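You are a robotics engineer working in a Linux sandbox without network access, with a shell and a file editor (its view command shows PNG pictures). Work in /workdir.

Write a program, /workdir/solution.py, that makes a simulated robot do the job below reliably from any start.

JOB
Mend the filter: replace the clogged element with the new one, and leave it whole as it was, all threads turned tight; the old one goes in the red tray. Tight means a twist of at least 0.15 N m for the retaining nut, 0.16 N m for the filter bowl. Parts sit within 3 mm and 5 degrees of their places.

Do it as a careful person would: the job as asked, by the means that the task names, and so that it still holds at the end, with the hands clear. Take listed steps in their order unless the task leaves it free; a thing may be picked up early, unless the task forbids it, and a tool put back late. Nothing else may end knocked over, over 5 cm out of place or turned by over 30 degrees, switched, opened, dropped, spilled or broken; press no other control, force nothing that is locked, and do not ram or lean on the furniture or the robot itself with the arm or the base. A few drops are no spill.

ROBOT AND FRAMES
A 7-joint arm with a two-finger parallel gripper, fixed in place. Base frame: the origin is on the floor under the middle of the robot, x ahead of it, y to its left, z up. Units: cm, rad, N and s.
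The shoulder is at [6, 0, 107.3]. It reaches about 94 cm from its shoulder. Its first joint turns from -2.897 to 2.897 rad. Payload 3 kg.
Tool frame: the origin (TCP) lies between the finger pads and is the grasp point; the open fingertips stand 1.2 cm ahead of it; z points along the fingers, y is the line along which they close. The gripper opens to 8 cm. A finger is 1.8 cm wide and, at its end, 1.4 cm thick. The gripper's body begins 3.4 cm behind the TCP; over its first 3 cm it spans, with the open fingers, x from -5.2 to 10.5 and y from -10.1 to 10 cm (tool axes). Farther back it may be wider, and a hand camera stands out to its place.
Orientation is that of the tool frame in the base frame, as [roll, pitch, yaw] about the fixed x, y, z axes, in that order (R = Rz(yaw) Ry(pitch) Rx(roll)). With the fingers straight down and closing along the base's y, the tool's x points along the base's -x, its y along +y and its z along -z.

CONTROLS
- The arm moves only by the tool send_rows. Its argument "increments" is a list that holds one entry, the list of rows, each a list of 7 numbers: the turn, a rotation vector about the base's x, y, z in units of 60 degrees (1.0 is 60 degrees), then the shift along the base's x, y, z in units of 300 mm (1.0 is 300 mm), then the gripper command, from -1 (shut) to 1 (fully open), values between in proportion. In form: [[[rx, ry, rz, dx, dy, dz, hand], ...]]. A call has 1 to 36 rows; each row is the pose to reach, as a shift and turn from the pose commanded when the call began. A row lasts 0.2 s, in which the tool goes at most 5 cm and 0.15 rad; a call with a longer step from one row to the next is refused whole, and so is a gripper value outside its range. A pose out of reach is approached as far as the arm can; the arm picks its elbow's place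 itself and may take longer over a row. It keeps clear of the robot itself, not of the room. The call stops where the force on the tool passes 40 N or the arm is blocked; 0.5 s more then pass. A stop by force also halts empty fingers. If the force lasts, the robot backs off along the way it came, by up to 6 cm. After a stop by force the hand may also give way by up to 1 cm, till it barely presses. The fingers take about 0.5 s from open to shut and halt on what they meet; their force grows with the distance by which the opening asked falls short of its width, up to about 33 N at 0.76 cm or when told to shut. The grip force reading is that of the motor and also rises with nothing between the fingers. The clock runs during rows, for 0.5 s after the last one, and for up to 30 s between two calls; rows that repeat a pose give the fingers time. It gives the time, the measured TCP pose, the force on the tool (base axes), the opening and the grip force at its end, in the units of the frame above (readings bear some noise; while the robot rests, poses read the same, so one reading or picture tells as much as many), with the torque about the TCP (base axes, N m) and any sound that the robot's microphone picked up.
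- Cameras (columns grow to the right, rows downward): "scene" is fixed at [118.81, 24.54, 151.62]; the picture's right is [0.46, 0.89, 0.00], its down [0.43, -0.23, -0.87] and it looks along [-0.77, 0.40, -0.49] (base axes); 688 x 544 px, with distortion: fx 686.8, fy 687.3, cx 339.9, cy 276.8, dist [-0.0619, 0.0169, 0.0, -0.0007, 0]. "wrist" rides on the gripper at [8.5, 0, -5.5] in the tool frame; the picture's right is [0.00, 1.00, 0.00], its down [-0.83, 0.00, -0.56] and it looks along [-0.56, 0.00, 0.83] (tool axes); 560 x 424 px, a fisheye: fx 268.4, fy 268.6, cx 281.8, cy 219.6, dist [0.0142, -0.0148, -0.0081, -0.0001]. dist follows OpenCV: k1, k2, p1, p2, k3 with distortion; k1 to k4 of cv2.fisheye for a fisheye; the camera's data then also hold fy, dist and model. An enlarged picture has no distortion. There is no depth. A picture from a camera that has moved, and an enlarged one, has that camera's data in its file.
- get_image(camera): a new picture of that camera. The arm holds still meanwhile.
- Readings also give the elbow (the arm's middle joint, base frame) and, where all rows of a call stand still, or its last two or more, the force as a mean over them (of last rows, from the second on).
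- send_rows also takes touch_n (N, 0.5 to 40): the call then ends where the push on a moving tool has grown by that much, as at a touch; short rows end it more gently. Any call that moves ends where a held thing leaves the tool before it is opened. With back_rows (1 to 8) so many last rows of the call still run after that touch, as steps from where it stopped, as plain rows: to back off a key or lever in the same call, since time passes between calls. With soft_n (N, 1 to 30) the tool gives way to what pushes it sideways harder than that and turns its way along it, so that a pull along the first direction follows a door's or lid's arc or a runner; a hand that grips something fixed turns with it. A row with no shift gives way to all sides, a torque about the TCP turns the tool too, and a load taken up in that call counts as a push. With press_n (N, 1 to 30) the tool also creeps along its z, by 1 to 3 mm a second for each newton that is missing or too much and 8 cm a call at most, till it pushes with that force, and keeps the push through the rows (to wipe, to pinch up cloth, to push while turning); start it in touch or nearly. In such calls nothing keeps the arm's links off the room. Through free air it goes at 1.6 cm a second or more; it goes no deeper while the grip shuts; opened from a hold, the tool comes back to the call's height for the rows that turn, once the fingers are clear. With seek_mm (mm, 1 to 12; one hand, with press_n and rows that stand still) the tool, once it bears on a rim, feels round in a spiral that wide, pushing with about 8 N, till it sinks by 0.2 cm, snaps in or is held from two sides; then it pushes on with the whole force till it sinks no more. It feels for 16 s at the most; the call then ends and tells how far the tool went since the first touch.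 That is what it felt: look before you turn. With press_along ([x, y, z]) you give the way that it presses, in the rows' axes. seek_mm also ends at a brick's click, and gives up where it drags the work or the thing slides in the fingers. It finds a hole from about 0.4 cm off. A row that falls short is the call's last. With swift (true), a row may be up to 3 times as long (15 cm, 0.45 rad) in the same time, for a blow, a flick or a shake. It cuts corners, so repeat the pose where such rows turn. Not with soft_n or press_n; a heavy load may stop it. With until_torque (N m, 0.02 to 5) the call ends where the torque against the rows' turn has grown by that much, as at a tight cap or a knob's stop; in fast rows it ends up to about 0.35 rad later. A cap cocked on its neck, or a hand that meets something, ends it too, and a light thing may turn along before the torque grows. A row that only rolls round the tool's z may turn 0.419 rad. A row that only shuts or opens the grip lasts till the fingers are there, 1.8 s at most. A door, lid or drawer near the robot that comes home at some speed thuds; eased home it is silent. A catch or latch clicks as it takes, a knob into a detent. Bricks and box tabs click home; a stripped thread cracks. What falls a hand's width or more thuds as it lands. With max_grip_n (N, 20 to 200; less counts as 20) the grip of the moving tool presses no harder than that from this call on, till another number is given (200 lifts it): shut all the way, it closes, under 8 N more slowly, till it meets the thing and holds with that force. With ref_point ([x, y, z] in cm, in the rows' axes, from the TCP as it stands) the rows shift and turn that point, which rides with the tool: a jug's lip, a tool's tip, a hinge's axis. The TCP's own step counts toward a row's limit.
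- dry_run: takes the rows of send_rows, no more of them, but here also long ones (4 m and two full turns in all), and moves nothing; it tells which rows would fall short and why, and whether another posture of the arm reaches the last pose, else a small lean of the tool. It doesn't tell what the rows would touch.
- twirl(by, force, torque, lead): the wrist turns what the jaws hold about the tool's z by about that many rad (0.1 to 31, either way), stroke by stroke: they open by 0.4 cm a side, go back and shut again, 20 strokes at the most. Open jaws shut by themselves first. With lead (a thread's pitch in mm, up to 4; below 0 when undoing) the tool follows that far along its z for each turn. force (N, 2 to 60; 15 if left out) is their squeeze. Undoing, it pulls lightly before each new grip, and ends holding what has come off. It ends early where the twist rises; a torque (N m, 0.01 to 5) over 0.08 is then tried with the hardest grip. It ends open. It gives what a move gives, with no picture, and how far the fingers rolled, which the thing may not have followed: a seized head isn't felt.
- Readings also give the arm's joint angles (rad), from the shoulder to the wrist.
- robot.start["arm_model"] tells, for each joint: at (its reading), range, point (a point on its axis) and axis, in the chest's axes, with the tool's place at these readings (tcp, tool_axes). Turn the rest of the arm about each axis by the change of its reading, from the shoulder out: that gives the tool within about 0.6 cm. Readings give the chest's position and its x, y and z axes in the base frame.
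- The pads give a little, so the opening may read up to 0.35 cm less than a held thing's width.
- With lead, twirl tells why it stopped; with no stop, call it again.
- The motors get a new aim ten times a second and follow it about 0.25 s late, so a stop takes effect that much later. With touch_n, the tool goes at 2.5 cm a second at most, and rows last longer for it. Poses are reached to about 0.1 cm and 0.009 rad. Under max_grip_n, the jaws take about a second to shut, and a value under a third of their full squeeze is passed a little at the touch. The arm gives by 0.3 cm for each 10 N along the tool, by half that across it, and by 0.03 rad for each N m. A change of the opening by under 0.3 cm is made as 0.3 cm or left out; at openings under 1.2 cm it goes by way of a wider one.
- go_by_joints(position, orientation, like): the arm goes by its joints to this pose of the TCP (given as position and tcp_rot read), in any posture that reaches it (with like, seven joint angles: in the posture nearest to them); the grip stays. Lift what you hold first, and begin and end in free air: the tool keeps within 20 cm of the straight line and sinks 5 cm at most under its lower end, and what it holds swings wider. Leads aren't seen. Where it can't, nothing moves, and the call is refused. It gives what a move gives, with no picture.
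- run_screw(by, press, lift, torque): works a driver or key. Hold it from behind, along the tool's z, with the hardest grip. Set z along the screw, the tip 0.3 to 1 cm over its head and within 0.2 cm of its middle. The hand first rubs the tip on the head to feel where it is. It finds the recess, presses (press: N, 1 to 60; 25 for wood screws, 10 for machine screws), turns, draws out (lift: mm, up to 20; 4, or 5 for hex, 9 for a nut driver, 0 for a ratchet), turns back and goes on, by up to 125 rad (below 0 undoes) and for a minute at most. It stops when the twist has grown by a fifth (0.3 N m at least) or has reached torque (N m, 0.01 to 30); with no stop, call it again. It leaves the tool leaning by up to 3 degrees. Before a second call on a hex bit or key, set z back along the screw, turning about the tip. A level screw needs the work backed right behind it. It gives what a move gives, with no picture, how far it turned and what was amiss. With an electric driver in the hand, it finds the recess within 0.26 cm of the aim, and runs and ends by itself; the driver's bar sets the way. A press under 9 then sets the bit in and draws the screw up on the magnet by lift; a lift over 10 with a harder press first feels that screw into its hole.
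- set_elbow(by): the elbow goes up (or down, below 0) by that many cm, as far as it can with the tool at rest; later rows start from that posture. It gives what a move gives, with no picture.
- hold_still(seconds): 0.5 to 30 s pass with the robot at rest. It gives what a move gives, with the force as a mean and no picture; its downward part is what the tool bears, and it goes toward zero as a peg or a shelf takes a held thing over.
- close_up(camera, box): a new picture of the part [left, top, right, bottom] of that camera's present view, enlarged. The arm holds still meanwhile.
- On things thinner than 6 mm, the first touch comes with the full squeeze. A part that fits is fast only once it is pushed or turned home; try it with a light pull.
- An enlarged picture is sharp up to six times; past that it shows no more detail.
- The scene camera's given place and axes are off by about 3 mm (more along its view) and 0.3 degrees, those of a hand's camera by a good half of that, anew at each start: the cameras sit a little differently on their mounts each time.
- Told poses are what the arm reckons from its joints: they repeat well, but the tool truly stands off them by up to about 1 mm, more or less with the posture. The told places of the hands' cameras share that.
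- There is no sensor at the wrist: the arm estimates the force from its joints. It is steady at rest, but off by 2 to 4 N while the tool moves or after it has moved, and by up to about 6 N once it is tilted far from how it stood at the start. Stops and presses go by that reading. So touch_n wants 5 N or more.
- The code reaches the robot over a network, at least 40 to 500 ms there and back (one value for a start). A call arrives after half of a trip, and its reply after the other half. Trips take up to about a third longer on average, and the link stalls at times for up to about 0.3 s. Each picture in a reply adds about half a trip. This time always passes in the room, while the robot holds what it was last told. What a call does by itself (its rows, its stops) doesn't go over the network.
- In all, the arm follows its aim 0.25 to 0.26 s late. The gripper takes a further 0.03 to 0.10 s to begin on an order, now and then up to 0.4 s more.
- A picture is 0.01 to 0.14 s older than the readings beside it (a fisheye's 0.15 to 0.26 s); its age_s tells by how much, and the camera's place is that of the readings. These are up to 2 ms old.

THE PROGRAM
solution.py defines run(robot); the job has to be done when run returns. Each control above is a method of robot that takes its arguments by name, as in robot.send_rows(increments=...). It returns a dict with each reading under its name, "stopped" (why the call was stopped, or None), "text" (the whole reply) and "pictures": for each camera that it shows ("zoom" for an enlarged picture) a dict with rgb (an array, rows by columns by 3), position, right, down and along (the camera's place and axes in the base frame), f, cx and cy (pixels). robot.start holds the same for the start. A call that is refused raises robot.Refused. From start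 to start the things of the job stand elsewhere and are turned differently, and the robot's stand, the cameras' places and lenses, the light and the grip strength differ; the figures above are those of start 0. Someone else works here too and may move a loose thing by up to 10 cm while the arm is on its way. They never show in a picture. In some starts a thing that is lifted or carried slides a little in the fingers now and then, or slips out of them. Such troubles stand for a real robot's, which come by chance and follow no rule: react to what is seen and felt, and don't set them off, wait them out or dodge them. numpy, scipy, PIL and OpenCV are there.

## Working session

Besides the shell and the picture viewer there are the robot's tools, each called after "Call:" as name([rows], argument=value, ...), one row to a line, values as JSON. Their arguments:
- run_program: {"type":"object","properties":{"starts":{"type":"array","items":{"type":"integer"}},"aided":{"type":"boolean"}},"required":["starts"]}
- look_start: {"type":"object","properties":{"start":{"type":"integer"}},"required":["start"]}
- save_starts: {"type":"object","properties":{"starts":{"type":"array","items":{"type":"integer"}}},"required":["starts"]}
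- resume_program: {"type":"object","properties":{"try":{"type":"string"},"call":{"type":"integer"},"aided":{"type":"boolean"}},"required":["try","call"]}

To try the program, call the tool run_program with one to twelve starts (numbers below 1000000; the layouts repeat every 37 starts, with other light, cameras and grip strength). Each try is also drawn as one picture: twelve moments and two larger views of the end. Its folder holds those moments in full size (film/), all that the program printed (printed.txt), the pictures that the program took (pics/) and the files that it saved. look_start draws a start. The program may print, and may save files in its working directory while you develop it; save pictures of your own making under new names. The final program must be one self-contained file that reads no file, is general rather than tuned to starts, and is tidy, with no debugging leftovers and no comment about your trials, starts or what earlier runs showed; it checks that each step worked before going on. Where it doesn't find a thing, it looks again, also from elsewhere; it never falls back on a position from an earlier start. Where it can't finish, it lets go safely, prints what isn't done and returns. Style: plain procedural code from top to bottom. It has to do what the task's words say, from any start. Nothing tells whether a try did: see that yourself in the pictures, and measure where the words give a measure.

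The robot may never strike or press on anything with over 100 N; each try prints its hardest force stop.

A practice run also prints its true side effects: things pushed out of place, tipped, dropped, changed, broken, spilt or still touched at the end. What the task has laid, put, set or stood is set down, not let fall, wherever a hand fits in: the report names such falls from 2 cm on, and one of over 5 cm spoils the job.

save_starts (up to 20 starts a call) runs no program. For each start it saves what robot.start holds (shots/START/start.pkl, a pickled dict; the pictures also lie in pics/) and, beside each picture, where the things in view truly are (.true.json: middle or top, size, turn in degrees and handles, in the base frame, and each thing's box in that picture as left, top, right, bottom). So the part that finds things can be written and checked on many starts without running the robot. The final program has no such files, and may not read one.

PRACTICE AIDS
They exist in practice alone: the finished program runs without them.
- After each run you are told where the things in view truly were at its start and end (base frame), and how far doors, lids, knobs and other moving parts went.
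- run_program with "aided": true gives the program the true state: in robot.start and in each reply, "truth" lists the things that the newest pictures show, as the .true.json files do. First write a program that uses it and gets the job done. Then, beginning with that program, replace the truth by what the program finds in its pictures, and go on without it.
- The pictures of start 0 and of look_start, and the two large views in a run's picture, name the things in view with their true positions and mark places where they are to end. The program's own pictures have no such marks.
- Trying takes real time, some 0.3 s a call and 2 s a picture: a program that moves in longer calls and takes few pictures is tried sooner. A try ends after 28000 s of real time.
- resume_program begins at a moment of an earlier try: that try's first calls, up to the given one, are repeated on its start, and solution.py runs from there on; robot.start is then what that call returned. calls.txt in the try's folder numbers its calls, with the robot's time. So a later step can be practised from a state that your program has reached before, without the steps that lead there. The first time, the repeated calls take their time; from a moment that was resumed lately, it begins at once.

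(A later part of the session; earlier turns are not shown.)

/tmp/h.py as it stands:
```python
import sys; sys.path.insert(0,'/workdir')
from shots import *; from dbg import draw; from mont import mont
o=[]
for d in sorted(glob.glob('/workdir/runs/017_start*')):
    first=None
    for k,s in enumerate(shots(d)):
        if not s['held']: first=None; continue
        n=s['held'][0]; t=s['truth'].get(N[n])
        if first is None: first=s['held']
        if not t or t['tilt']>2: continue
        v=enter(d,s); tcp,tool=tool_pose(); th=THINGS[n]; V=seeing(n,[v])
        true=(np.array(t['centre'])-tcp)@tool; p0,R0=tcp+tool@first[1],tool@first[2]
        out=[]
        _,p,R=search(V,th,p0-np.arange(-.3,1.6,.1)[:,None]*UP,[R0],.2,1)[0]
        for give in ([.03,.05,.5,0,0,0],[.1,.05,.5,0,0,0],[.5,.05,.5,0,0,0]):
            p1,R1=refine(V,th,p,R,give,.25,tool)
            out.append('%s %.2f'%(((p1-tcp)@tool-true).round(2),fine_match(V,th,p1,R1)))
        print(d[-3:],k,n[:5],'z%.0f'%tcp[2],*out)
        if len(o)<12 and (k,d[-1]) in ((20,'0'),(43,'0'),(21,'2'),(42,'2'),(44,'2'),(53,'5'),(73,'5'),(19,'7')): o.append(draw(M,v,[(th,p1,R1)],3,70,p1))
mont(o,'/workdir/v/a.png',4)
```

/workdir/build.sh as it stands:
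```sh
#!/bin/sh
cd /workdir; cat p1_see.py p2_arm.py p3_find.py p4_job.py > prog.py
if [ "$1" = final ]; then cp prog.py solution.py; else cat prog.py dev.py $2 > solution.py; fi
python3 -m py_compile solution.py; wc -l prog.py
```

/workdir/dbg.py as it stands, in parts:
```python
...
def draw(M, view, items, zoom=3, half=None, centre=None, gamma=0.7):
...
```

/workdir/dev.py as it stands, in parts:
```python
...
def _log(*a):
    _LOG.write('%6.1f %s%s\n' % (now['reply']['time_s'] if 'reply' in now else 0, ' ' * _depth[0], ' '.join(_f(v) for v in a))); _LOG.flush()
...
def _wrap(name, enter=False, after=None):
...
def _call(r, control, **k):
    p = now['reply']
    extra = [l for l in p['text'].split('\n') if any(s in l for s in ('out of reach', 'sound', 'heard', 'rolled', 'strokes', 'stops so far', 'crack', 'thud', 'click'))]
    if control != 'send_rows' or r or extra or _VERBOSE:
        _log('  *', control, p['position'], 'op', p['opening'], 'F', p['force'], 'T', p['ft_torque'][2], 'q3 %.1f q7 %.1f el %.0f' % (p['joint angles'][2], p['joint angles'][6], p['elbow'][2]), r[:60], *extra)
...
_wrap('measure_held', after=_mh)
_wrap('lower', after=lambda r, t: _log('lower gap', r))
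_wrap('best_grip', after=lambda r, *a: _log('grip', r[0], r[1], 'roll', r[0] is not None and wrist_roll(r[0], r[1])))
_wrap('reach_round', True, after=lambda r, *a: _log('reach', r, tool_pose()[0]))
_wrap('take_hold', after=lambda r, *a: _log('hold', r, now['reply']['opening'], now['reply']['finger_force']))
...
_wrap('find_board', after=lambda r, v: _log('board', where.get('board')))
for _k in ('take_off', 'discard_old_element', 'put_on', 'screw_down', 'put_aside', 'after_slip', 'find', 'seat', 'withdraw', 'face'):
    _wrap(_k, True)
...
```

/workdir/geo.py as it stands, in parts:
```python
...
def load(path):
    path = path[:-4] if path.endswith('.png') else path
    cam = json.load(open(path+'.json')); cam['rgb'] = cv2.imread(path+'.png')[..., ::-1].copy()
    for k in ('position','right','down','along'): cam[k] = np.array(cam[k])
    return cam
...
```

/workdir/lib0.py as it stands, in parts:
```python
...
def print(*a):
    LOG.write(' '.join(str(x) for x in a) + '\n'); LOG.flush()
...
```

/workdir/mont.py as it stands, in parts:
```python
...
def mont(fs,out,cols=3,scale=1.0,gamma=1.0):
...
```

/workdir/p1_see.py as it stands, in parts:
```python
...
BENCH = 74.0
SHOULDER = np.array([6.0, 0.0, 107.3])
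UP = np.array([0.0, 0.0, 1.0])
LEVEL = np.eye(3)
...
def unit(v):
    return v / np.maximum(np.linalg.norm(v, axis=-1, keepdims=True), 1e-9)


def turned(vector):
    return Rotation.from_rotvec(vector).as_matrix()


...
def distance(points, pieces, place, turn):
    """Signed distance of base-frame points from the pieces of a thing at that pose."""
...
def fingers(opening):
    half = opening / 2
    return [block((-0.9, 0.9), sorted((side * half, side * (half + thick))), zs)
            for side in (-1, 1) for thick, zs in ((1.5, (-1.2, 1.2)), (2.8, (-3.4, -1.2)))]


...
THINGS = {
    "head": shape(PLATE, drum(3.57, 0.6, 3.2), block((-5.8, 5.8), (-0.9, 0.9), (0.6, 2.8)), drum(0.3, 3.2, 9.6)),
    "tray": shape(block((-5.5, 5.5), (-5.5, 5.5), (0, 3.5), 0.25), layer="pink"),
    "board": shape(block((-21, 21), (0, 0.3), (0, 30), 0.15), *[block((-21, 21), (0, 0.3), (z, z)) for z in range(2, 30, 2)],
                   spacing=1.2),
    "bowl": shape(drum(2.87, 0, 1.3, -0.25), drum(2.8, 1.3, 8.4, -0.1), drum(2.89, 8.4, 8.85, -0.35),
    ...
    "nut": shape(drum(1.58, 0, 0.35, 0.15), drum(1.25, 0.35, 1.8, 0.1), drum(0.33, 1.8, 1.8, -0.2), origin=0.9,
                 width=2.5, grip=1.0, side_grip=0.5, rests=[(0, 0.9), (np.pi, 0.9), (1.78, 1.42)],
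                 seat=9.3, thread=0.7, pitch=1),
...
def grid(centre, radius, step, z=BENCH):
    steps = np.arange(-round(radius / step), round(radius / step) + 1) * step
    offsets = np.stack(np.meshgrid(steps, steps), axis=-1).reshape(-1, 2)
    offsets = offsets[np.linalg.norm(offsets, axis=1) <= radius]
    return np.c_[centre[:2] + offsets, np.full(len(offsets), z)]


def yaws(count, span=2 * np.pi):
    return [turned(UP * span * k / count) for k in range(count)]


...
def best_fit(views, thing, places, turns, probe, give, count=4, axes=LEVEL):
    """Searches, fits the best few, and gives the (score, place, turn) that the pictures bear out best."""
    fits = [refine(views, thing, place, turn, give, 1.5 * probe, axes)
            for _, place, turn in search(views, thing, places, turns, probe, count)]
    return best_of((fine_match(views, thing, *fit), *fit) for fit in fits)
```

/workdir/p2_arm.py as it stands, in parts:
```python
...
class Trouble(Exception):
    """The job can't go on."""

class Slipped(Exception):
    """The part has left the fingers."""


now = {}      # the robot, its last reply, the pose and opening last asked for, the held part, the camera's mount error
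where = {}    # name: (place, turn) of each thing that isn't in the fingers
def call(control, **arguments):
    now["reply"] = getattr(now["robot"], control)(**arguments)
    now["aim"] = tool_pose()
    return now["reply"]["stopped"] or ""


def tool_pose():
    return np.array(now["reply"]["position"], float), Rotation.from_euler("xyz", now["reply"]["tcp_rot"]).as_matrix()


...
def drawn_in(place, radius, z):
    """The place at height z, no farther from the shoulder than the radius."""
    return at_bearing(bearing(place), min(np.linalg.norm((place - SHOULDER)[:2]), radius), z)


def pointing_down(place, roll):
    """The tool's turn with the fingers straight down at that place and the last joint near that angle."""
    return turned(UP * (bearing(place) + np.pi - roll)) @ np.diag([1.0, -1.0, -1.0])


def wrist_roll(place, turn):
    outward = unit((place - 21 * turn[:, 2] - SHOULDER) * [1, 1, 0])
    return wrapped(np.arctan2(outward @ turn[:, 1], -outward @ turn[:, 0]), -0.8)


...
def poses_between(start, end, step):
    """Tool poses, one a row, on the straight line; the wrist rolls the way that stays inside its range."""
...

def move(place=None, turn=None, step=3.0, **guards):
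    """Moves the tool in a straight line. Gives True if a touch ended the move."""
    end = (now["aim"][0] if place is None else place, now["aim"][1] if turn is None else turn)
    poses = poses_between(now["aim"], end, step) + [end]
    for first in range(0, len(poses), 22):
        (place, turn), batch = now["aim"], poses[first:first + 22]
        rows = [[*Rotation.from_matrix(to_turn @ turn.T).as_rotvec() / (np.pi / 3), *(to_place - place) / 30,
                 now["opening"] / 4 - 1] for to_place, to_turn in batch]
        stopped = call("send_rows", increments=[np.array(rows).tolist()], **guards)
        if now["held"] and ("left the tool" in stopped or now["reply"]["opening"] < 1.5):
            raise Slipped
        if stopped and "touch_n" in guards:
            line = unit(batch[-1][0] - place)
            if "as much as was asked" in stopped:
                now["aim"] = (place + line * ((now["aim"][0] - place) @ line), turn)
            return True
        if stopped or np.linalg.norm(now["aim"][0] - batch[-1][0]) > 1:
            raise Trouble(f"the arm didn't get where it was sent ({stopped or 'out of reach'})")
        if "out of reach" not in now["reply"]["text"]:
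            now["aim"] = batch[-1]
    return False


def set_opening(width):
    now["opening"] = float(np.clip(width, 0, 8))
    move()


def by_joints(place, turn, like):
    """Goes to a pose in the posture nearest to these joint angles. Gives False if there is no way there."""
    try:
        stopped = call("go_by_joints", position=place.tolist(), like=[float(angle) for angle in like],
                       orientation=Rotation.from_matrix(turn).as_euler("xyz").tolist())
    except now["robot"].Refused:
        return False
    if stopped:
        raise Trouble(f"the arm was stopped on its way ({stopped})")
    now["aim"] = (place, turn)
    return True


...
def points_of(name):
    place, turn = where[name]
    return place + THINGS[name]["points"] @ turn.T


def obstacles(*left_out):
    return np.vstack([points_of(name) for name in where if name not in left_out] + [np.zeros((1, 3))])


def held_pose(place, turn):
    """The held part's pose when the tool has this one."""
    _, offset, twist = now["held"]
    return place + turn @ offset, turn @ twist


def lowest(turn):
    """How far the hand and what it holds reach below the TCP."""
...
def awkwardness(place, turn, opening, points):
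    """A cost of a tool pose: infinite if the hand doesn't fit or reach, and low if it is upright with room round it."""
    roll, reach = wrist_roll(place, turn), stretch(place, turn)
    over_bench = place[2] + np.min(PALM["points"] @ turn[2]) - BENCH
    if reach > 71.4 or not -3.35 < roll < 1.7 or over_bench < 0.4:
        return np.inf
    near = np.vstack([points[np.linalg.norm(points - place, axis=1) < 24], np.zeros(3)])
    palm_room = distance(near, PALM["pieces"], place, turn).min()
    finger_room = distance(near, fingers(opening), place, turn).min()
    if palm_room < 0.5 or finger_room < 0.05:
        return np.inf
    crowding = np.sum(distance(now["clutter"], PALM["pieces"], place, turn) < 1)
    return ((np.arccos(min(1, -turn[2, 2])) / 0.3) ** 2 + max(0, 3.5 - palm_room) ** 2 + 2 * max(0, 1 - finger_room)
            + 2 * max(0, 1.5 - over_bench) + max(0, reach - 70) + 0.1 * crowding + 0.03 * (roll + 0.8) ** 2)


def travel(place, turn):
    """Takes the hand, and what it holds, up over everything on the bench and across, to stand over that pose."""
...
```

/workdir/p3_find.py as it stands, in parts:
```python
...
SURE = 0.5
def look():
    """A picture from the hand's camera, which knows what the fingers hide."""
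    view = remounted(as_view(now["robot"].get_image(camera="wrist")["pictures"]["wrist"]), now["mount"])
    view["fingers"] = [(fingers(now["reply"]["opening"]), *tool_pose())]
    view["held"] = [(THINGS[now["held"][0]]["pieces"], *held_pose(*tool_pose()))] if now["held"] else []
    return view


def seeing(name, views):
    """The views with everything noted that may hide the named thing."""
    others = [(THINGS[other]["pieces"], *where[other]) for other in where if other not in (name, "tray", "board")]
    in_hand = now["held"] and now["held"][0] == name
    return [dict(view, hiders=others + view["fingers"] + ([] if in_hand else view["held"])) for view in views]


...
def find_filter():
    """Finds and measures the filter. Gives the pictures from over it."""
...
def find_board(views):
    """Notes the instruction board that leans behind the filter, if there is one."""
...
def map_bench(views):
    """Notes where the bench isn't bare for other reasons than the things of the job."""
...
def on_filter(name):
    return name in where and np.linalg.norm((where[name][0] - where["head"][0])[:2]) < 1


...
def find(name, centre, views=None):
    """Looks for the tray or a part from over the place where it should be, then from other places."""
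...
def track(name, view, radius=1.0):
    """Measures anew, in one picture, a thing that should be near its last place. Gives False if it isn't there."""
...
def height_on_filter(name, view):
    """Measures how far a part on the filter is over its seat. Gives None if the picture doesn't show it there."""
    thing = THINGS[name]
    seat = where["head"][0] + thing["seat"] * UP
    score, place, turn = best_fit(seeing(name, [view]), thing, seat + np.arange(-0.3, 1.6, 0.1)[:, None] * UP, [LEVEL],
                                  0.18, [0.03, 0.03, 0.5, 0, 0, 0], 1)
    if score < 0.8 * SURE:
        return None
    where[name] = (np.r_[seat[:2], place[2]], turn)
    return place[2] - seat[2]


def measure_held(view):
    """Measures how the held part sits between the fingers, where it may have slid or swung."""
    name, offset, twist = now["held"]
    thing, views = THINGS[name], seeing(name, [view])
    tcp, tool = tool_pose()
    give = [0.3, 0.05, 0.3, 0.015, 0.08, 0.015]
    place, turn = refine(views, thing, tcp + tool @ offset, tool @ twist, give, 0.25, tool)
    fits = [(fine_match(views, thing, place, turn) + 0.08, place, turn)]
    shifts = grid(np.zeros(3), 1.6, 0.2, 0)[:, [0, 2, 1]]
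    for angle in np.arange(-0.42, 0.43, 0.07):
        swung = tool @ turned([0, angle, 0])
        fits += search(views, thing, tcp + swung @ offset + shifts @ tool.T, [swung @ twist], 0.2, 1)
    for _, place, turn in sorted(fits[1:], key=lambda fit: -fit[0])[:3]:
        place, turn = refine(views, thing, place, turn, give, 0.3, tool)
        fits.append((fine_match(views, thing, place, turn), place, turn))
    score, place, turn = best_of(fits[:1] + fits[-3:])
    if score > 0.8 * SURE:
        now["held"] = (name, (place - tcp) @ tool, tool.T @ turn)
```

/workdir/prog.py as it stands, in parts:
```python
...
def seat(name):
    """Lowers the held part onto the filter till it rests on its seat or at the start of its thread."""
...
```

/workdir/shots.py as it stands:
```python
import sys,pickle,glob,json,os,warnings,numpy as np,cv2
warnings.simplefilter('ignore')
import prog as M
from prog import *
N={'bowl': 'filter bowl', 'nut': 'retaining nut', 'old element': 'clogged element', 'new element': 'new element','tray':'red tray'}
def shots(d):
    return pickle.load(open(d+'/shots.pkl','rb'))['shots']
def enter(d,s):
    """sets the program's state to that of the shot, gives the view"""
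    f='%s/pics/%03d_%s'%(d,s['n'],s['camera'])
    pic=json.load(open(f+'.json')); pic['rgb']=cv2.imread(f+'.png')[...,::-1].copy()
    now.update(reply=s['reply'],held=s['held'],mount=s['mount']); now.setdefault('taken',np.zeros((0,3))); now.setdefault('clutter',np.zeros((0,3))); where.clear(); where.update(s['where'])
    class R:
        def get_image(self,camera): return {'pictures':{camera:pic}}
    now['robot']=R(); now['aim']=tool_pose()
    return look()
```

```bash
cd /workdir && python3 - <<'E'
s=open('shots.py').read()
s=s.replace("    return pickle.load(open(d+'/shots.pkl','rb'))['shots']","""    S=pickle.load(open(d+'/shots.pkl','rb'))['shots']; F=sorted(glob.glob(d+'/pics/*.png'),key=lambda f:int(os.path.basename(f).split('_')[0]))[2:]
    for s,f in zip(S,F): s['file']=f[:-4]
    return S""").replace("f='%s/pics/%03d_%s'%(d,s['n'],s['camera'])","f=s['file']")
open('shots.py','w').write(s)
E
python3 /tmp/h.py
```

```text
rt0 13 bowl z95 [ 0.06 -0.02 -0.34] 0.70 [-0.02 -0.01 -0.07] 0.72 [-0.06 -0.01 -0.04] 0.72
rt0 14 bowl z95 [ 0.1  -0.08 -0.07] 0.70 [ 0.05 -0.08 -0.04] 0.71 [ 0.02 -0.09 -0.03] 0.72
rt0 20 nut z88 [ 0.06  0.02 -0.05] 0.65 [ 0.05  0.02 -0.05] 0.66 [ 0.03  0.02 -0.03] 0.66
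rt0 27 old e z90 [-0.14 -0.06 -0.02] 0.99 [-0.14 -0.06 -0.02] 0.99 [-0.13 -0.06 -0.02] 0.99
rt0 28 old e z90 [-0.17 -0.03 -0.01] 0.99 [-0.16 -0.03 -0.02] 0.99 [-0.15 -0.03 -0.02] 0.99
rt0 29 old e z90 [-0.17 -0.03 -0.01] 0.98 [-0.15 -0.03 -0.02] 0.98 [-0.15 -0.03 -0.03] 0.98
rt0 43 new e z90 [ 0.15 -0.02 -0.16] 0.56 [ 0.08 -0.03 -0.09] 0.53 [ 0.01 -0.03 -0.04] 0.52
rt0 59 new e z90 [ 0.01 -0.01 -0.01] 0.56 [-0.02 -0.01  0.  ] 0.55 [-0.04 -0.01  0.02] 0.55
t22 21 bowl z95 [ 0.09 -0.06  0.  ] 0.69 [ 0.03 -0.06  0.04] 0.72 [-0.06 -0.05  0.09] 0.71
t22 22 bowl z95 [ 0.07 -0.09  0.06] 0.71 [-0.01 -0.1   0.09] 0.74 [-0.09 -0.1   0.14] 0.73
t22 23 bowl z96 [ 0.01 -0.01  0.01] 0.70 [-0.05 -0.02  0.03] 0.72 [-0.12 -0.02  0.08] 0.72
t22 29 nut z88 [ 0.04  0.03 -0.04] 0.82 [ 0.03  0.03 -0.03] 0.82 [ 0.02  0.03 -0.03] 0.83
t22 35 old e z90 [-0.13  0.06 -0.03] 1.00 [-0.13  0.06 -0.03] 1.00 [-0.13  0.06 -0.03] 1.00
t22 36 old e z90 [-0.13  0.04 -0.04] 1.00 [-0.13  0.04 -0.04] 1.00 [-0.13  0.04 -0.04] 1.00
t22 42 new e z90 [ 0.05  0.04 -0.06] 0.73 [ 0.01  0.04 -0.05] 0.76 [-0.02  0.05 -0.04] 0.76
t22 43 new e z90 [ 0.04  0.03 -0.09] 0.75 [ 0.    0.04 -0.07] 0.76 [-0.02  0.04 -0.06] 0.76
t22 44 new e z83 [ 0.05  0.03 -0.01] 0.74 [0.01 0.04 0.  ] 0.75 [-0.02  0.04  0.02] 0.75
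t22 45 new e z83 [-0.05  0.01 -0.03] 0.71 [-0.06  0.01 -0.03] 0.71 [-0.06  0.01 -0.02] 0.71
t22 46 new e z83 [-0.11 -0.01  0.06] 0.69 [-0.06  0.01  0.03] 0.66 [-0.02  0.02  0.01] 0.67
t22 47 new e z90 [-0.25  0.09  0.08] 0.31 [-0.22  0.09  0.09] 0.42 [ 0.36  0.08 -0.56] 0.55
t22 48 new e z90 [-0.34 -0.02  0.18] 0.46 [-0.32 -0.02  0.17] 0.51 [ 0.29  0.   -0.49] 0.48
t22 49 new e z83 [-0.34 -0.01 -0.05] 0.29 [-0.32 -0.01 -0.06] 0.27 [ 0.35 -0.   -0.55] 0.42
t22 50 new e z83 [-0.36  0.05 -0.13] 0.16 [-0.33  0.05  0.15] 0.16 [ 0.47  0.07 -0.75] 0.43
t22 52 new e z90 [-0.89  0.01 -0.13] 0.28 [-0.89  0.01 -0.14] 0.28 [-0.51  0.02 -0.39] 0.35
t27 13 bowl z95 [ 0.01 -0.07  0.06] 0.67 [-0.03 -0.07  0.08] 0.66 [-0.04 -0.06  0.09] 0.65
t27 19 nut z87 [ 0.1  -0.06 -0.08] 0.82 [ 0.06 -0.06 -0.05] 0.83 [-0.06 -0.07  0.03] 0.83
t27 21 nut z88 [ 0.06  0.01 -0.03] 0.83 [ 0.03  0.01 -0.01] 0.83 [-0.1   0.01  0.08] 0.84
t27 27 old e z90 [-0.13 -0.05  0.1 ] 0.99 [-0.12 -0.05  0.1 ] 0.99 [-0.12 -0.05  0.09] 0.99
t27 28 old e z90 [-0.11 -0.05  0.1 ] 1.00 [-0.1  -0.05  0.1 ] 1.00 [-0.1  -0.05  0.09] 1.00
t27 29 old e z90 [-0.08 -0.06 -0.01] 0.99 [-0.1  -0.06  0.01] 0.99 [-0.11 -0.06  0.01] 0.99
t27 30 old e z90 [-0.08 -0.06 -0.01] 0.99 [-0.1  -0.06  0.01] 0.99 [-0.11 -0.07  0.01] 0.99
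t27 36 new e z90 [-0.05 -0.02  0.03] 0.80 [-0.04 -0.02  0.02] 0.80 [-0.04 -0.02  0.02] 0.80
t27 37 new e z83 [ 0.05 -0.01 -0.04] 0.83 [ 0.03 -0.01 -0.04] 0.83 [-0.05 -0.02 -0.  ] 0.81
t27 38 new e z83 [ 0.02 -0.01 -0.01] 0.83 [ 0.02 -0.01 -0.01] 0.82 [ 0.   -0.01 -0.  ] 0.82
rt5 13 bowl z95 [-0.05  0.06  0.09] 0.68 [0.   0.07 0.06] 0.69 [0.05 0.07 0.03] 0.69
rt5 14 bowl z95 [-0.09 -0.02  0.15] 0.67 [-0.05 -0.01  0.12] 0.66 [ 0.03 -0.    0.05] 0.66
rt5 15 bowl z95 [-0.1   0.01  0.09] 0.67 [-0.06  0.02  0.06] 0.68 [0.01 0.03 0.  ] 0.68
rt5 21 nut z88 [ 0.02  0.02 -0.02] 0.65 [ 0.04  0.02 -0.03] 0.65 [ 0.1   0.02 -0.07] 0.63
rt5 28 old e z90 [-0.02  0.06 -0.02] 0.94 [-0.01  0.06 -0.03] 0.94 [ 0.    0.06 -0.04] 0.94
rt5 29 old e z90 [0.03 0.01 0.01] 0.95 [0.04 0.01 0.  ] 0.95 [ 0.04  0.01 -0.  ] 0.95
rt5 30 old e z90 [0.03 0.02 0.01] 0.94 [ 0.05  0.01 -0.  ] 0.94 [ 0.06  0.01 -0.01] 0.94
rt5 36 new e z90 [-0.06  0.07  0.03] 0.67 [-0.04  0.07  0.02] 0.67 [-0.03  0.07  0.01] 0.67
rt5 37 new e z90 [-0.06  0.01  0.05] 0.66 [-0.04  0.01  0.04] 0.66 [0.02 0.01 0.01] 0.68
rt5 38 new e z83 [-0.08  0.05 -0.05] 0.74 [-0.07  0.05 -0.06] 0.74 [-0.07  0.05 -0.06] 0.74
rt5 39 new e z83 [-0.09 -0.01 -0.01] 0.72 [-0.05  0.   -0.04] 0.73 [-0.02  0.01 -0.06] 0.72
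rt5 40 new e z83 [-0.11  0.01  0.01] 0.72 [-0.07  0.    0.  ] 0.74 [ 0.02  0.02 -0.06] 0.74
rt5 53 nut z88 [ 0.07  0.02 -0.1 ] 0.61 [ 0.05  0.02 -0.08] 0.62 [ 0.    0.01 -0.05] 0.64
rt5 73 nut z88 [ 0.16  0.08 -0.14] 0.35 [ 0.16  0.08 -0.14] 0.35 [-0.01  0.08 -0.03] 0.38
```

View /workdir/v/a.png

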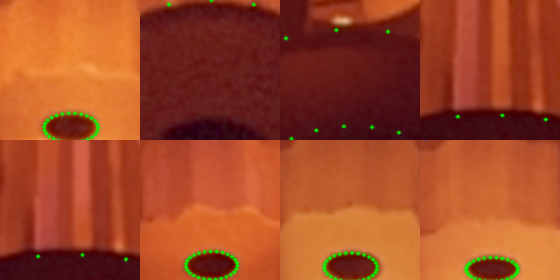

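```bash
cd /workdir && cp p4_job.py old_p4.py && python3 - <<'E'
s=open('p1_see.py').read()
s=s.replace("width=2.5, grip=1.0, side_grip=0.5","width=2.5, grip=1.15, side_grip=0.5")
open('p1_see.py','w').write(s)

s=open('p2_arm.py').read()
s=s.replace('''class Slipped(Exception):
    """The part has left the fingers."""
''','''class Mishap(Trouble):
    """A step went wrong and can be tried again."""
''')
old=s[s.index("def move("):s.index("def by_joints")]
new='''def move(place=None, turn=None, step=3.0, **guards):
    """Moves the tool in a straight line. Gives True if a touch ended the move."""
    end = (now["aim"][0] if place is None else place, now["aim"][1] if turn is None else turn)
    poses = poses_between(now["aim"], end, step) + [end]
    for first in range(0, len(poses), 22):
        (place, turn), batch = now["aim"], poses[first:first + 22]
        rows = [[*Rotation.from_matrix(to_turn @ turn.T).as_rotvec() / (np.pi / 3), *(to_place - place) / 30,
                 now["opening"] / 4 - 1] for to_place, to_turn in batch]
        stopped = call("send_rows", increments=[np.array(rows).tolist()], **guards)
        if now["held"] and ("left the tool" in stopped or now["reply"]["opening"] < 1.5):
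            raise Mishap(f"the {release()} slipped out of the fingers")
        if "as much as was asked" in stopped:
            line = unit(batch[-1][0] - place)
            now["aim"] = (place + line * ((now["aim"][0] - place) @ line), turn)
            return True
        if stopped or np.linalg.norm(now["aim"][0] - batch[-1][0]) > 1 or np.trace(now["aim"][1].T @ batch[-1][1]) < 2.99:
            now["barred"].append(end)
            raise Mishap("the hand met something" if stopped else "a pose was out of the arm's reach")
        if "out of reach" not in now["reply"]["text"]:
            now["aim"] = batch[-1]
    return False


def set_opening(width):
    now["opening"] = float(np.clip(width, 0, 8))
    move()


def release():
    """Notes that the held part is on its own from here on, and gives its name."""
    name = now["held"][0]
    where[name], now["held"] = held_pose(*tool_pose()), None
    return name


'''
s=s.replace(old,new)
s=s.replace('''def obstacles(*left_out):
    return np.vstack([points_of(name) for name in where if name not in left_out] + [np.zeros((1, 3))])
''','''def obstacles(left_out):
    return np.vstack([points_of(name) for name in where if name != left_out])


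def foot(name, place, turn):
    """The height of a thing's lowest point."""
    return place[2] + np.min(THINGS[name]["points"] @ turn[2])
''')
s=s.replace('''    return ((np.arccos(min(1, -turn[2, 2])) / 0.3) ** 2 + max(0, 3.5 - palm_room) ** 2 + 2 * max(0, 1 - finger_room)
            + 2 * max(0, 1.5 - over_bench) + max(0, reach - 70) + 0.1 * crowding + 0.03 * (roll + 0.8) ** 2)''',
'''    failures = sum(max(0, np.trace(turn.T @ way) - 2) for spot, way in now["barred"] if np.linalg.norm((spot - place)[:2]) < 4)
    return ((np.arccos(min(1, -turn[2, 2])) / 0.3) ** 2 + max(0, 3.5 - palm_room) ** 2 + 2 * max(0, 1 - finger_room)
            + 2 * max(0, 1.5 - over_bench) + max(0, reach - 70) + 0.2 * crowding + 10 * failures + 0.03 * (roll + 0.8) ** 2)''')
open('p2_arm.py','w').write(s)

s=open('p3_find.py').read()
old=s[s.index("def measure_held"):]
new='''def measure_held(view):
    """Measures where the held part sits between the fingers, in which it may have slid."""
    name, _, twist = now["held"]
    tcp, tool = tool_pose()
    place, turn = held_pose(tcp, tool)
    places = np.array([place - drop * UP + shift * tool[:, 0] for drop in np.arange(-0.3, 1.7, 0.1) for shift in (0, -0.2, 0.2)])
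    score, place, _ = best_fit(seeing(name, [view]), THINGS[name], places, [turn], 0.2, [0.3, 0.05, 0.5, 0, 0, 0], 2, tool)
    if score > 0.6 * SURE:
        now["held"] = (name, (place - tcp) @ tool, twist)
'''
s=s.replace(old,new)
s=s.replace('''    if score < 0.8 * SURE:
        return None
    where[name] = (np.r_[seat[:2], place[2]], turn)''','''    if score < 0.8 * SURE:
        raise Mishap(f"the {name} isn't to be seen on the filter")
    where[name] = (np.r_[seat[:2], place[2]], turn)''').replace('''"""Measures how far a part on the filter is over its seat. Gives None if the picture doesn't show it there."""
    thing = THINGS[name]
''','''"""Measures the filter anew, and how far a part on it is over its seat."""
    track("head", view)
    thing = THINGS[name]
''')
open('p3_find.py','w').write(s)
E
cat > p4_job.py <<'E'


# ---------------------------------------------------------------- choosing grips

def tilt_of(name):
    return np.arccos(np.clip(where[name][1][2, 2], -1, 1))


def grips(name):
    """Tool poses that take a part across its width, each with the part's turn; an element may go either end up."""
    thing, (place, turn) = THINGS[name], where[name]
    standing = abs(turn[2, 2]) > 0.7
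    for end in [turn, turn @ np.diag([1.0, -1.0, -1.0])] if "element" in name and not standing else [turn]:
        if standing:
            closings, tips = [spin[:, 0] for spin in yaws(24)], place + (thing["grip"] - 1.2) * UP
        else:
            closings, tips = np.outer([1, -1], unit(np.cross(UP, end[:, 2]))), place + thing["side_grip"] * end[:, 2]
            tips[2] = max(tips[2] - 1.2, foot(name, place, turn) + 0.4)
        for closing in closings:
            for lean in np.radians(np.arange(-50, 51, 5)):
                along = turned(closing * lean) @ -UP
                yield tips + (1.2 * np.cos(lean) + 0.9 * abs(np.sin(lean))) * UP, np.c_[np.cross(closing, along), closing, along], end


def best_placing(name, offset, twist, target, tilt):
    """The easiest (cost, place, turn) of the tool that sets a part, held like this, on the target at that tilt."""
    points, down, options = obstacles(name), np.diag([-1.0, 1.0, -1.0]), []
    x, _, z = down @ twist[:, 2]
    for side in {tilt, -tilt}:
        leaning = turned([0, side - np.arctan2(x, z), 0]) @ down
        middle = target - foot(name, np.zeros(3), leaning @ twist) * UP
        for turn in [spin @ leaning for spin in yaws(24)]:
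            tcp = middle - turn @ offset
            rolling = abs(wrist_roll(tcp, turn) - now["reply"]["joint angles"][6])
            options.append((awkwardness(tcp, turn, THINGS[name]["width"] + 1.5, points) + 0.05 * rolling, tcp, turn))
    return min(options, key=lambda option: option[0])


def best_grip(name, target, tilt):
    """The easiest grip on a part from which the hand can also set it on the target at that tilt, or None."""
    points, place = obstacles(name), where[name][0]
    options = [(awkwardness(tcp, turn, THINGS[name]["width"] + 2.4, points), tcp, turn, end) for tcp, turn, end in grips(name)]
    least, best, placings = np.inf, None, {}
    for cost, tcp, turn, end in sorted(options, key=lambda option: option[0]):
        if cost >= least:
            break
        hold = tuple(np.round(end[:, 2] @ turn, 1))
        if hold not in placings:
            placings[hold] = best_placing(name, (place - tcp) @ turn, turn.T @ end, target, tilt)[0]
        if cost + placings[hold] < least:
            least, best = cost + placings[hold], (tcp, turn, end)
    return best


def free_spot():
    """A bare place near the filter, in easy reach and away from the bench's front, with room round it."""
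    axis, turn = where["head"]
    spots = grid(axis, 20, 1.0)
    spots = spots[(np.linalg.norm((spots - SHOULDER)[:, :2], axis=1) < 76) & ((spots - axis) @ turn[:, 1] > -10.5)]
    room = np.min([distance(spots + 0.3 * UP, THINGS[name]["pieces"], *where[name]) for name in where]
                  + [spatial.cKDTree(np.vstack([now["taken"], axis])).query(spots)[0] + 1], axis=0)
    if "board" in where:
        room = np.minimum(room, distance(spots + 12 * UP, THINGS["board"]["pieces"], *where["board"]) - 6)
    worth = np.minimum(room, 9) - 0.15 * np.linalg.norm(spots - axis, axis=1) + 0.2 * np.minimum((spots - axis) @ turn[:, 1], -3)
    return spots[np.argmax(worth)]


# ---------------------------------------------------------------- handling parts

def reach_round(name, tcp, turn):
    """Brings the open fingers round a part, looking at it again at each stage."""
    offset = tcp - where[name][0]
    over = points_of(name)[:, 2].max() + 2.3 - tcp[2]
    set_opening(THINGS[name]["width"] + 2.4)
    travel(tcp + over * UP, turn)
    for height in (over + 3, over, 0, None):
        view = look()
        if not on_filter(name):
            if not track(name, view):
                raise Mishap(f"the {name} isn't where it was")
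        elif height is not None:
            height_on_filter(name, view)
        goal = where[name][0] + offset + (height or 0) * UP
        move(np.r_[goal[:2], now["aim"][0][2]])
        if goal[2] < now["aim"][0][2] - 0.15 and move(goal, step=0.5, touch_n=7):
            now["barred"].append((goal, turn))
            raise Mishap(f"the hand met something on its way to the {name}")


def take_hold(name):
    """Shuts the fingers and notes the part as held, if they stand at its width."""
    set_opening(0)
    if not -0.5 < now["reply"]["opening"] - THINGS[name]["width"] < 0.8:
        raise Mishap(f"the fingers missed the {name}")
    (place, turn), (tcp, tool) = where.pop(name), tool_pose()
    now["held"] = (name, (place - tcp) @ tool * [1, 0, 1], tool.T @ turn)


def pick(name, target, tilts=(0.0,)):
    """Takes hold of a loose part so that it can be set on the target at one of these tilts. Gives that tilt."""
    for tilt in tilts:
        grip = best_grip(name, target, tilt)
        if grip:
            where[name] = (where[name][0], grip[2])
            reach_round(name, *grip[:2])
            take_hold(name)
            return tilt
    raise Mishap(f"the hand can't get at the {name}")


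def carry_over(target, tilt=0.0):
    """Brings the held part over the target, by its measured place in the fingers."""
    cost, tcp, turn = best_placing(*now["held"], target, tilt)
    if cost == np.inf:
        now["taken"] = np.vstack([now["taken"], [*target[:2], BENCH]])
        raise Mishap(f"the hand has no room to put the {now['held'][0]} down")
    travel(tcp, turn)
    line_up(target)


def line_up(target):
    """Measures the held part, and the filter if that is the target, and shifts the one over the other."""
    for _ in range(3):
        view = look()
        measure_held(view)
        if np.linalg.norm((target - where["head"][0])[:2]) < 1 and track("head", view):
            target = where["head"][0]
        shift = (target - held_pose(*tool_pose())[0]) * [1, 1, 0]
        if np.linalg.norm(shift) > 0.04:
            move(now["aim"][0] + shift)
        if np.linalg.norm(shift) < 0.1:
            return


def gap_over(target):
    return foot(now["held"][0], *held_pose(*tool_pose())) - target[2]


def lower(target, short=None):
    """Lowers the held part till it bears on something, or to so far short of the target. Gives how far over the
    target it then is."""
    if gap_over(target) > 1.4 and move(now["aim"][0] - (gap_over(target) - 1.2) * UP, step=0.5, touch_n=7):
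        return gap_over(target)
    if short is None:
        move(now["aim"][0] - (gap_over(target) + 0.7) * UP, step=0.15, touch_n=5.5)
    return gap_over(target)


def hand_off():
    """Opens the fingers and lifts them straight up, over whatever stood between them."""
    if now["held"]:
        release()
    set_opening(max(now["opening"], now["reply"]["opening"] + 1.5))
    place, turn = now["aim"]
    move(np.r_[place[:2], min(place[2] + lowest(turn) + 2.5, max(place[2], 104))])


def set_down(target):
    """Lowers the held part onto the target, lets go and looks whether it stays there."""
    name = now["held"][0]
    gap = lower(target)
    if gap > 0.8:
        now["taken"] = np.vstack([now["taken"], [*target[:2], BENCH]])
        raise Mishap(f"something is in the way of the {name}")
    hand_off()
    where[name] = (where[name][0] - gap * UP, where[name][1])
    if tilt_of(name) > 0.1 or not track(name, look()):
        find(name, target)


def put_aside():
    """Sets the held part on a free place of the bench, upright if the hand can, or else as near to that as it can."""
    target = free_spot()
    tilts = [tilt for tilt in np.arange(0, np.pi, 0.1) if best_placing(*now["held"], target, tilt)[0] < np.inf]
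    carry_over(target, min(tilts, default=0.0))
    set_down(target)


def stand_up(name):
    """Tips a part that lies or is upside down back onto its foot, in as many grips as that takes."""
    for _ in range(3):
        if tilt_of(name) > 0.3:
            pick(name, free_spot(), np.arange(0, tilt_of(name) - 0.7, 0.1))
            put_aside()
    if tilt_of(name) > 0.3:
        raise Mishap(f"the {name} doesn't stand up")


def recover(name):
    """Gets the hand empty and clear after a mishap, and finds the part again."""
    if now["held"]:
        put_aside()
    else:
        hand_off()
        find(name, where[name][0] if name in where else where["head"][0])


# ---------------------------------------------------------------- the steps of the job

def reach_on_filter(name):
    """Brings the open fingers round a part on the filter, upright and on the filter's axis."""
    tcp = where[name][0] + THINGS[name]["grip"] * UP
    reach_round(name, tcp, pointing_down(tcp, -0.8))


def take_off(name):
    """Unscrews the bowl or the nut and stands it on the bench."""
    if not on_filter(name):
        return
    reach_on_filter(name)
    start = tool_pose()[0]
    for _ in range(6):
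        stopped = call("twirl", by=-30, force=30, lead=-THINGS[name]["pitch"], torque=0.8)
        if stopped:
            break
    if "come off" not in stopped:
        raise Mishap(f"the {name} doesn't come off")
    where[name] = (where[name][0] + (tool_pose()[0][2] - start[2]) * UP, LEVEL)
    take_hold(name)
    put_aside()


def tray_floor():
    return drawn_in(where["tray"][0], 79.2, BENCH + 0.4)


def discard(name):
    """Sets a part down in the tray and checks that it is in there."""
    tilt = pick(name, tray_floor(), [np.pi / 2 * (abs(where[name][1][2, 2]) < 0.7)])
    for _ in range(4):
        target = tray_floor()
        carry_over(target, tilt)
        if not track("tray", look()):
            find("tray", target)
        elif np.linalg.norm(tray_floor() - target) < 0.7:
            break
    else:
        raise Mishap("the tray isn't where it was")
    set_down(target)
    track("tray", look())
    place, turn = where["tray"]
    if abs((where[name][0] - place) @ turn)[:2].max() > 3.8 or foot(name, *where[name]) > BENCH + 1:
        raise Mishap(f"the {name} isn't in the tray")


def put_on(name):
    """Sets a part on its seat or on the start of its thread, and checks that it sits there."""
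    thing = THINGS[name]
    if not on_filter(name) or where[name][0][2] > BENCH + thing["seat"] + thing["thread"] + 0.3:
        stand_up(name)
        target = where["head"][0] + (thing["seat"] + thing["thread"] - thing["origin"]) * UP
        pick(name, target)
        carry_over(target)
        if lower(target, short=True) < 1.6:
            line_up(target)
            lower(target)
        if gap_over(target) > 0.25:
            call("send_rows", increments=[[[0] * 6 + [-1]] * 5], press_n=8, press_along=[0, 0, -1], seek_mm=5)
            measure_held(look())
        if abs(gap_over(target)) > 0.35:
            raise Mishap(f"the {name} doesn't go onto the filter")
        hand_off()
        if height_on_filter(name, look()) > thing["thread"] + 0.3:
            raise Mishap(f"the {name} doesn't sit on the filter")


def screw_on(name):
    """Puts the nut or the bowl back and turns it tight; if it jams or doesn't catch, takes it off again."""
    put_on(name)
    for _ in range(6):
        reach_on_filter(name)
        tight = "rose to the torque" in call("twirl", by=30, force=30, lead=THINGS[name]["pitch"], torque=0.25)
        hand_off()
        seated = height_on_filter(name, look()) < 0.2
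        if tight and seated:
            return
        if tight:
            break
    take_off(name)
    raise Mishap(f"the {name} doesn't screw down")


def survey():
    views = find_filter()
    find_board(views)
    find("tray", where["head"][0], views)
    find("new element", where["head"][0], views)
    map_bench(views)


def persist(step, name):
    """Does a step; after a mishap, recovers and tries it again."""
    for attempt in range(8):
        try:
            if attempt:
                recover(name)
            return step(name)
        except Mishap as mishap:
            reason = str(mishap)
            print(f"Mishap: {reason}.")
    raise Trouble(reason)


def withdraw():
    """Puts down what the hand still holds, and leaves the hand open and clear of everything."""
    if now["held"]:
        try:
            put_aside()
        except Trouble:
            if now["held"]:
                lower(BENCH * UP)
    hand_off()
    place = drawn_in(now["aim"][0], 62, 104)
    travel(place, pointing_down(place, -0.8))


def run(robot):
    now.update(robot=robot, reply=robot.start, opening=8.0, held=None, mount=np.zeros(6), barred=[],
               taken=np.zeros((0, 3)), clutter=np.zeros((0, 3)))
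    now["aim"] = tool_pose()
    where.clear()
    steps = [(take_off, "bowl", "take the bowl off"),
             (take_off, "nut", "take the nut off"),
             (discard, "old element", "put the old element in the tray"),
             (put_on, "new element", "put the new element on"),
             (screw_on, "nut", "screw the nut tight"),
             (screw_on, "bowl", "screw the bowl tight")]
    try:
        survey()
        while steps:
            persist(*steps[0][:2])
            steps.pop(0)
        print("The filter is mended: new element in, nut and bowl tight, old element in the tray.")
    except (Trouble, robot.Refused) as trouble:
        print(f"Stopped, as {trouble}. Not done: {'; '.join(step[2] for step in steps)}.")
    try:
        withdraw()
    except (Trouble, robot.Refused) as trouble:
        print(f"The hand isn't clear, as {trouble}.")
E
python3 - <<'E'
s=open('/workdir/dev.py').read()
s=s.replace("""_wrap('best_grip', after=lambda r, *a: _log('grip', r[0], r[1], 'roll', r[0] is not None and wrist_roll(r[0], r[1])))""","""_wrap('best_grip', after=lambda r, *a: r and _log('grip', r[0], r[1], 'roll', wrist_roll(r[0], r[1]), 'tilt', a[2]))""")
s=s.replace("""_wrap('lower', after=lambda r, t: _log('lower gap', r))""","""_wrap('lower', after=lambda r, t, **k: _log('lower gap', r))""")
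s=s.replace("""_wrap('reach_round', True, after=lambda r, *a: _log('reach', r, tool_pose()[0]))""","""_wrap('reach_round', after=lambda r, *a: _log('reached', a[0], tool_pose()[0]))""")
s=s.replace("""('take_off', 'discard_old_element', 'put_on', 'screw_down', 'put_aside', 'after_slip', 'find', 'seat', 'withdraw', 'face')""","""('take_off', 'discard', 'put_on', 'screw_on', 'put_aside', 'recover', 'find', 'stand_up', 'withdraw', 'face')""")
s=s.replace("""if control != 'send_rows' or r or extra or _VERBOSE:""","""if 'seek_mm' in k: extra.append(p['text'][:300].replace('\\n', ' | '))
    if control != 'send_rows' or r or extra or _VERBOSE:""")
open('/workdir/dev.py','w').write(s)
E
./build.sh; cat > /tmp/h.py <<'E'
import sys; sys.path.insert(0,'/workdir')
from shots import *
E=[]
for d in sorted(glob.glob('/workdir/runs/017_start*')):
    first=None
    for k,s in enumerate(shots(d)):
        if not s['held']: first=None; continue
        n=s['held'][0]; t=s['truth'].get(N[n])
        if first is None: first=s['held']
        if not t or t['tilt']>2 or (d[-2:]=='22' and k>46): continue
        v=enter(d,s); tcp,tool=tool_pose(); now['held']=first; measure_held(v); first=now['held']
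        e=first[1]-(np.array(t['centre'])-tcp)@tool; E.append(e)
        if abs(e).max()>.13: print(d[-3:],k,n,e.round(2))
print(np.std(E,axis=0).round(3),len(E))
# planning of recoveries
d='/workdir/runs/017_start5'; S=shots(d); s=S[-1]; enter(d,s); P=pickle.load(open(d+'/shots.pkl','rb')); now.update(taken=P['taken'],clutter=P['clutter'],barred=[])
import time
for name,tilt,h in (('nut',np.pi,.9),('nut',1.78,1.42),('new element',np.pi/2,1.98),('bowl',np.pi/2,2.88)):
  for yaw in (0,1.5,3,4.5):
    keep=where.get(name); where[name]=(np.array([60,22,74+h]),turned(UP*yaw)@turned([tilt,0,0])); t0=time.time(); tg=free_spot()
    for tl in np.arange(0,tilt-.7,.1):
        g=best_grip(name,tg,tl)
        if g: break
    print(name,'%.1f'%tilt,yaw,tg,'->%.1f'%tl,g and g[1][:,2].round(2),'%.1fs'%(time.time()-t0))
    if keep: where[name]=keep
    else: del where[name]
E
python3 /tmp/h.py
```

```text
1000 prog.py
rt0 27 old element [-0.13 -0.06 -0.02]
rt0 28 old element [-0.15 -0.03 -0.02]
rt0 29 old element [-0.14 -0.03 -0.03]
t22 22 bowl [-0.13 -0.09  0.19]
t22 44 new element [ 0.56  0.04 -0.22]
t27 21 nut [-0.17  0.01  0.13]
rt5 38 new element [ 0.64  0.08 -0.59]
rt5 73 nut [ 0.13  0.08 -0.12]
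[0.151 0.05  0.112] 43
nut 3.1 0 [61.95068938 11.29781829 74.        ] ->1.9 [-0.37  0.21 -0.91] 7.6s
nut 3.1 1.5 [61.95068938 11.29781829 74.        ] ->1.9 [-0.37  0.21 -0.91] 7.7s
nut 3.1 3 [61.95068938 11.29781829 74.        ] ->1.9 [-0.37  0.21 -0.91] 7.8s
nut 3.1 4.5 [61.95068938 11.29781829 74.        ] ->1.9 [-0.37  0.21 -0.91] 7.6s
nut 1.8 0 [61.95068938 11.29781829 74.        ] ->1.0 None 0.2s
nut 1.8 1.5 [61.95068938 11.29781829 74.        ] ->0.5 [-0.42  0.03 -0.91] 0.4s
nut 1.8 3 [61.95068938 11.29781829 74.        ] ->1.0 None 0.2s
nut 1.8 4.5 [61.95068938 11.29781829 74.        ] ->1.0 None 0.6s
new element 1.6 0 [60.95068938 10.29781829 74.        ] ->0.0 [ 0.    0.42 -0.91] 0.1s
new element 1.6 1.5 [60.95068938 10.29781829 74.        ] ->0.1 [-0.26  0.02 -0.97] 0.2s
new element 1.6 3 [60.95068938 10.29781829 74.        ] ->0.0 [ 0.06  0.42 -0.91] 0.1s
new element 1.6 4.5 [60.95068938 10.29781829 74.        ] ->0.1 [-0.33  0.07 -0.94] 0.2s
bowl 1.6 0 [58.95068938  7.29781829 74.        ] ->0.0 [ 0.    0.77 -0.64] 0.1s
bowl 1.6 1.5 [60.95068938 10.29781829 74.        ] ->0.0 [-0.34  0.02 -0.94] 0.1s
bowl 1.6 3 [58.95068938  7.29781829 74.        ] ->0.1 [ 0.  0. -1.] 0.1s
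bowl 1.6 4.5 [59.95068938  8.29781829 74.        ] ->0.4 [-0.33  0.07 -0.94] 0.3s
```

```bash
cd /workdir && cat > /tmp/i.py <<'E'
import sys; sys.path.insert(0,'/workdir')
from shots import *; from dbg import draw; from mont import mont
o=[]
for d,k in (('22',44),('5',38),('0',43),('5',73),('0',20),('22',29)):
    d='/workdir/runs/017_start'+d; s=shots(d)[k]; v=enter(d,s); n=s['held'][0]; t=s['truth'][N[n]]
    V=seeing(n,[v])[0]; p=np.array(t['centre'])
    o.append(cv2.resize(draw(M,V,[(THINGS[n],p,LEVEL)],3,240,p,0.6),(480,480)))
mont(o,'/workdir/v/a.png',3)
E
python3 /tmp/i.py
```

```text
(no output)
```

View /workdir/v/a.png

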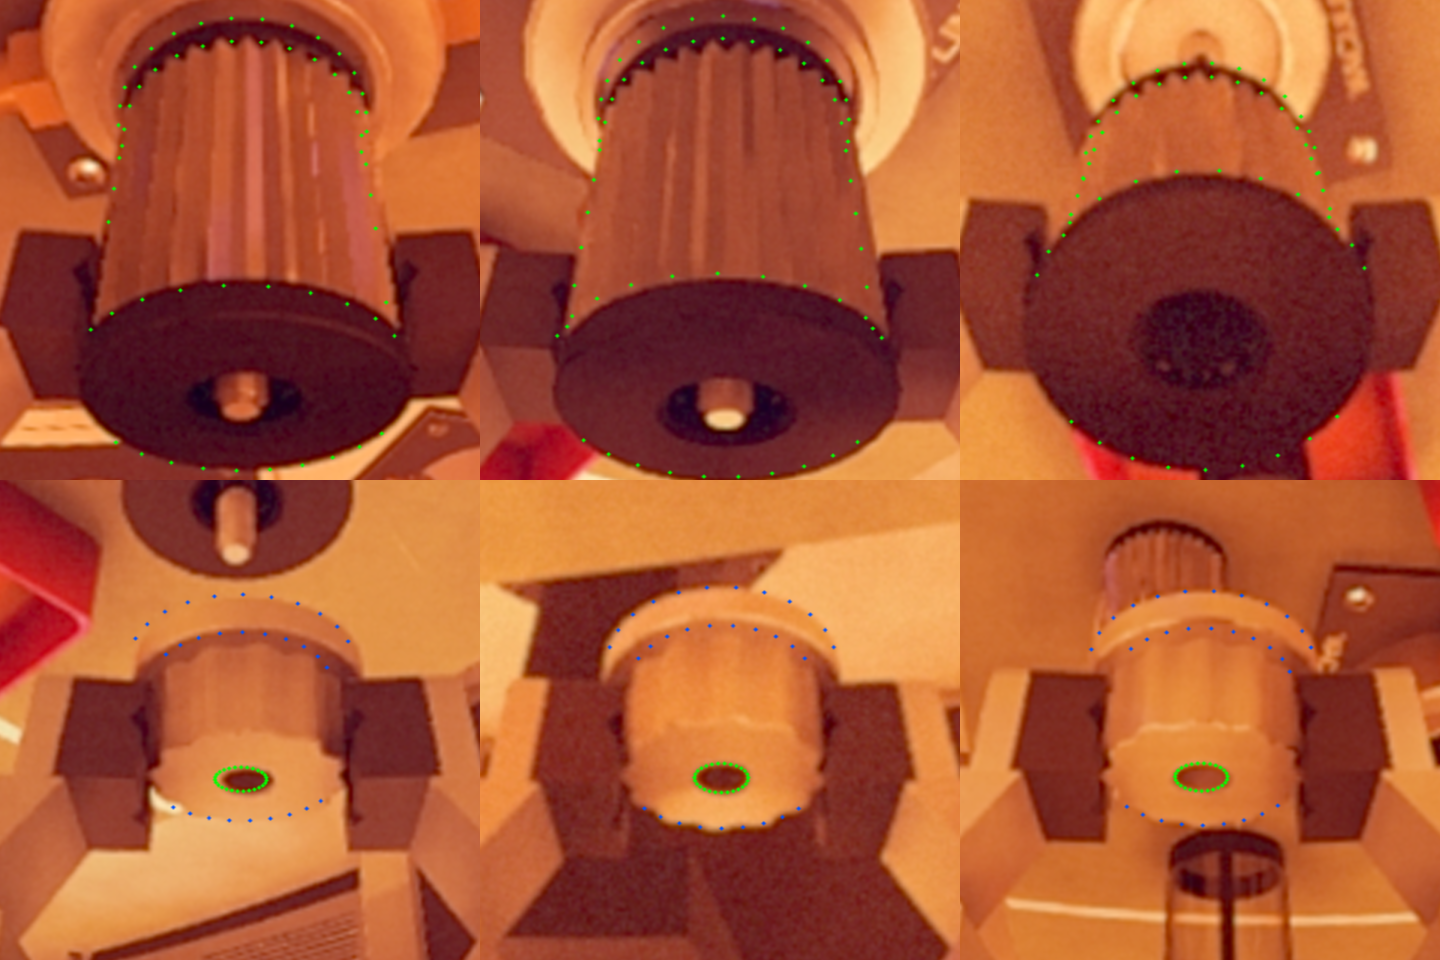

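```bash
cd /workdir && python3 - <<'E'
s=open('p3_find.py').read()
old=s[s.index("    places = np.array([place - drop"):s.index("    if score > 0.6 * SURE")]
new='''    score, place, _ = best_fit(seeing(name, [view]), THINGS[name], place - np.arange(-0.3, 1.7, 0.1)[:, None] * UP, [turn],
                               0.17, [0.1, 0.05, 0.5, 0, 0, 0], 1, tool)
'''
s=s.replace(old,new)
open('p3_find.py','w').write(s)
s=open('p4_job.py').read()
old=s[s.index('''    for _ in range(3):
        view = look()
        measure_held'''):s.index("def gap_over")]
new='''    view = look()
    measure_held(view)
    if np.linalg.norm((target - where["head"][0])[:2]) < 1 and track("head", view):
        target = where["head"][0]
    for _ in range(2):
        shift = (target - held_pose(*tool_pose())[0]) * [1, 1, 0]
        if np.linalg.norm(shift) > 0.05:
            move(now["aim"][0] + shift)


'''
s=s.replace(old,new)
s=s.replace("pick(name, free_spot(), np.arange(0, tilt_of(name) - 0.7, 0.1))","pick(name, free_spot(), np.arange(0, tilt_of(name) + 0.1, 0.1))")
open('p4_job.py','w').write(s)
E
./build.sh; sed -i '/^# planning/,$d' /tmp/h.py; python3 /tmp/h.py
```

```text
998 prog.py
rt0 27 old element [-0.14 -0.06 -0.02]
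rt0 28 old element [-0.15 -0.03 -0.02]
rt0 29 old element [-0.15 -0.03 -0.02]
t22 35 old element [-0.13  0.06 -0.03]
t22 36 old element [-0.13  0.05 -0.04]
rt5 73 nut [ 0.16  0.08 -0.14]
[0.067 0.052 0.052] 43
```

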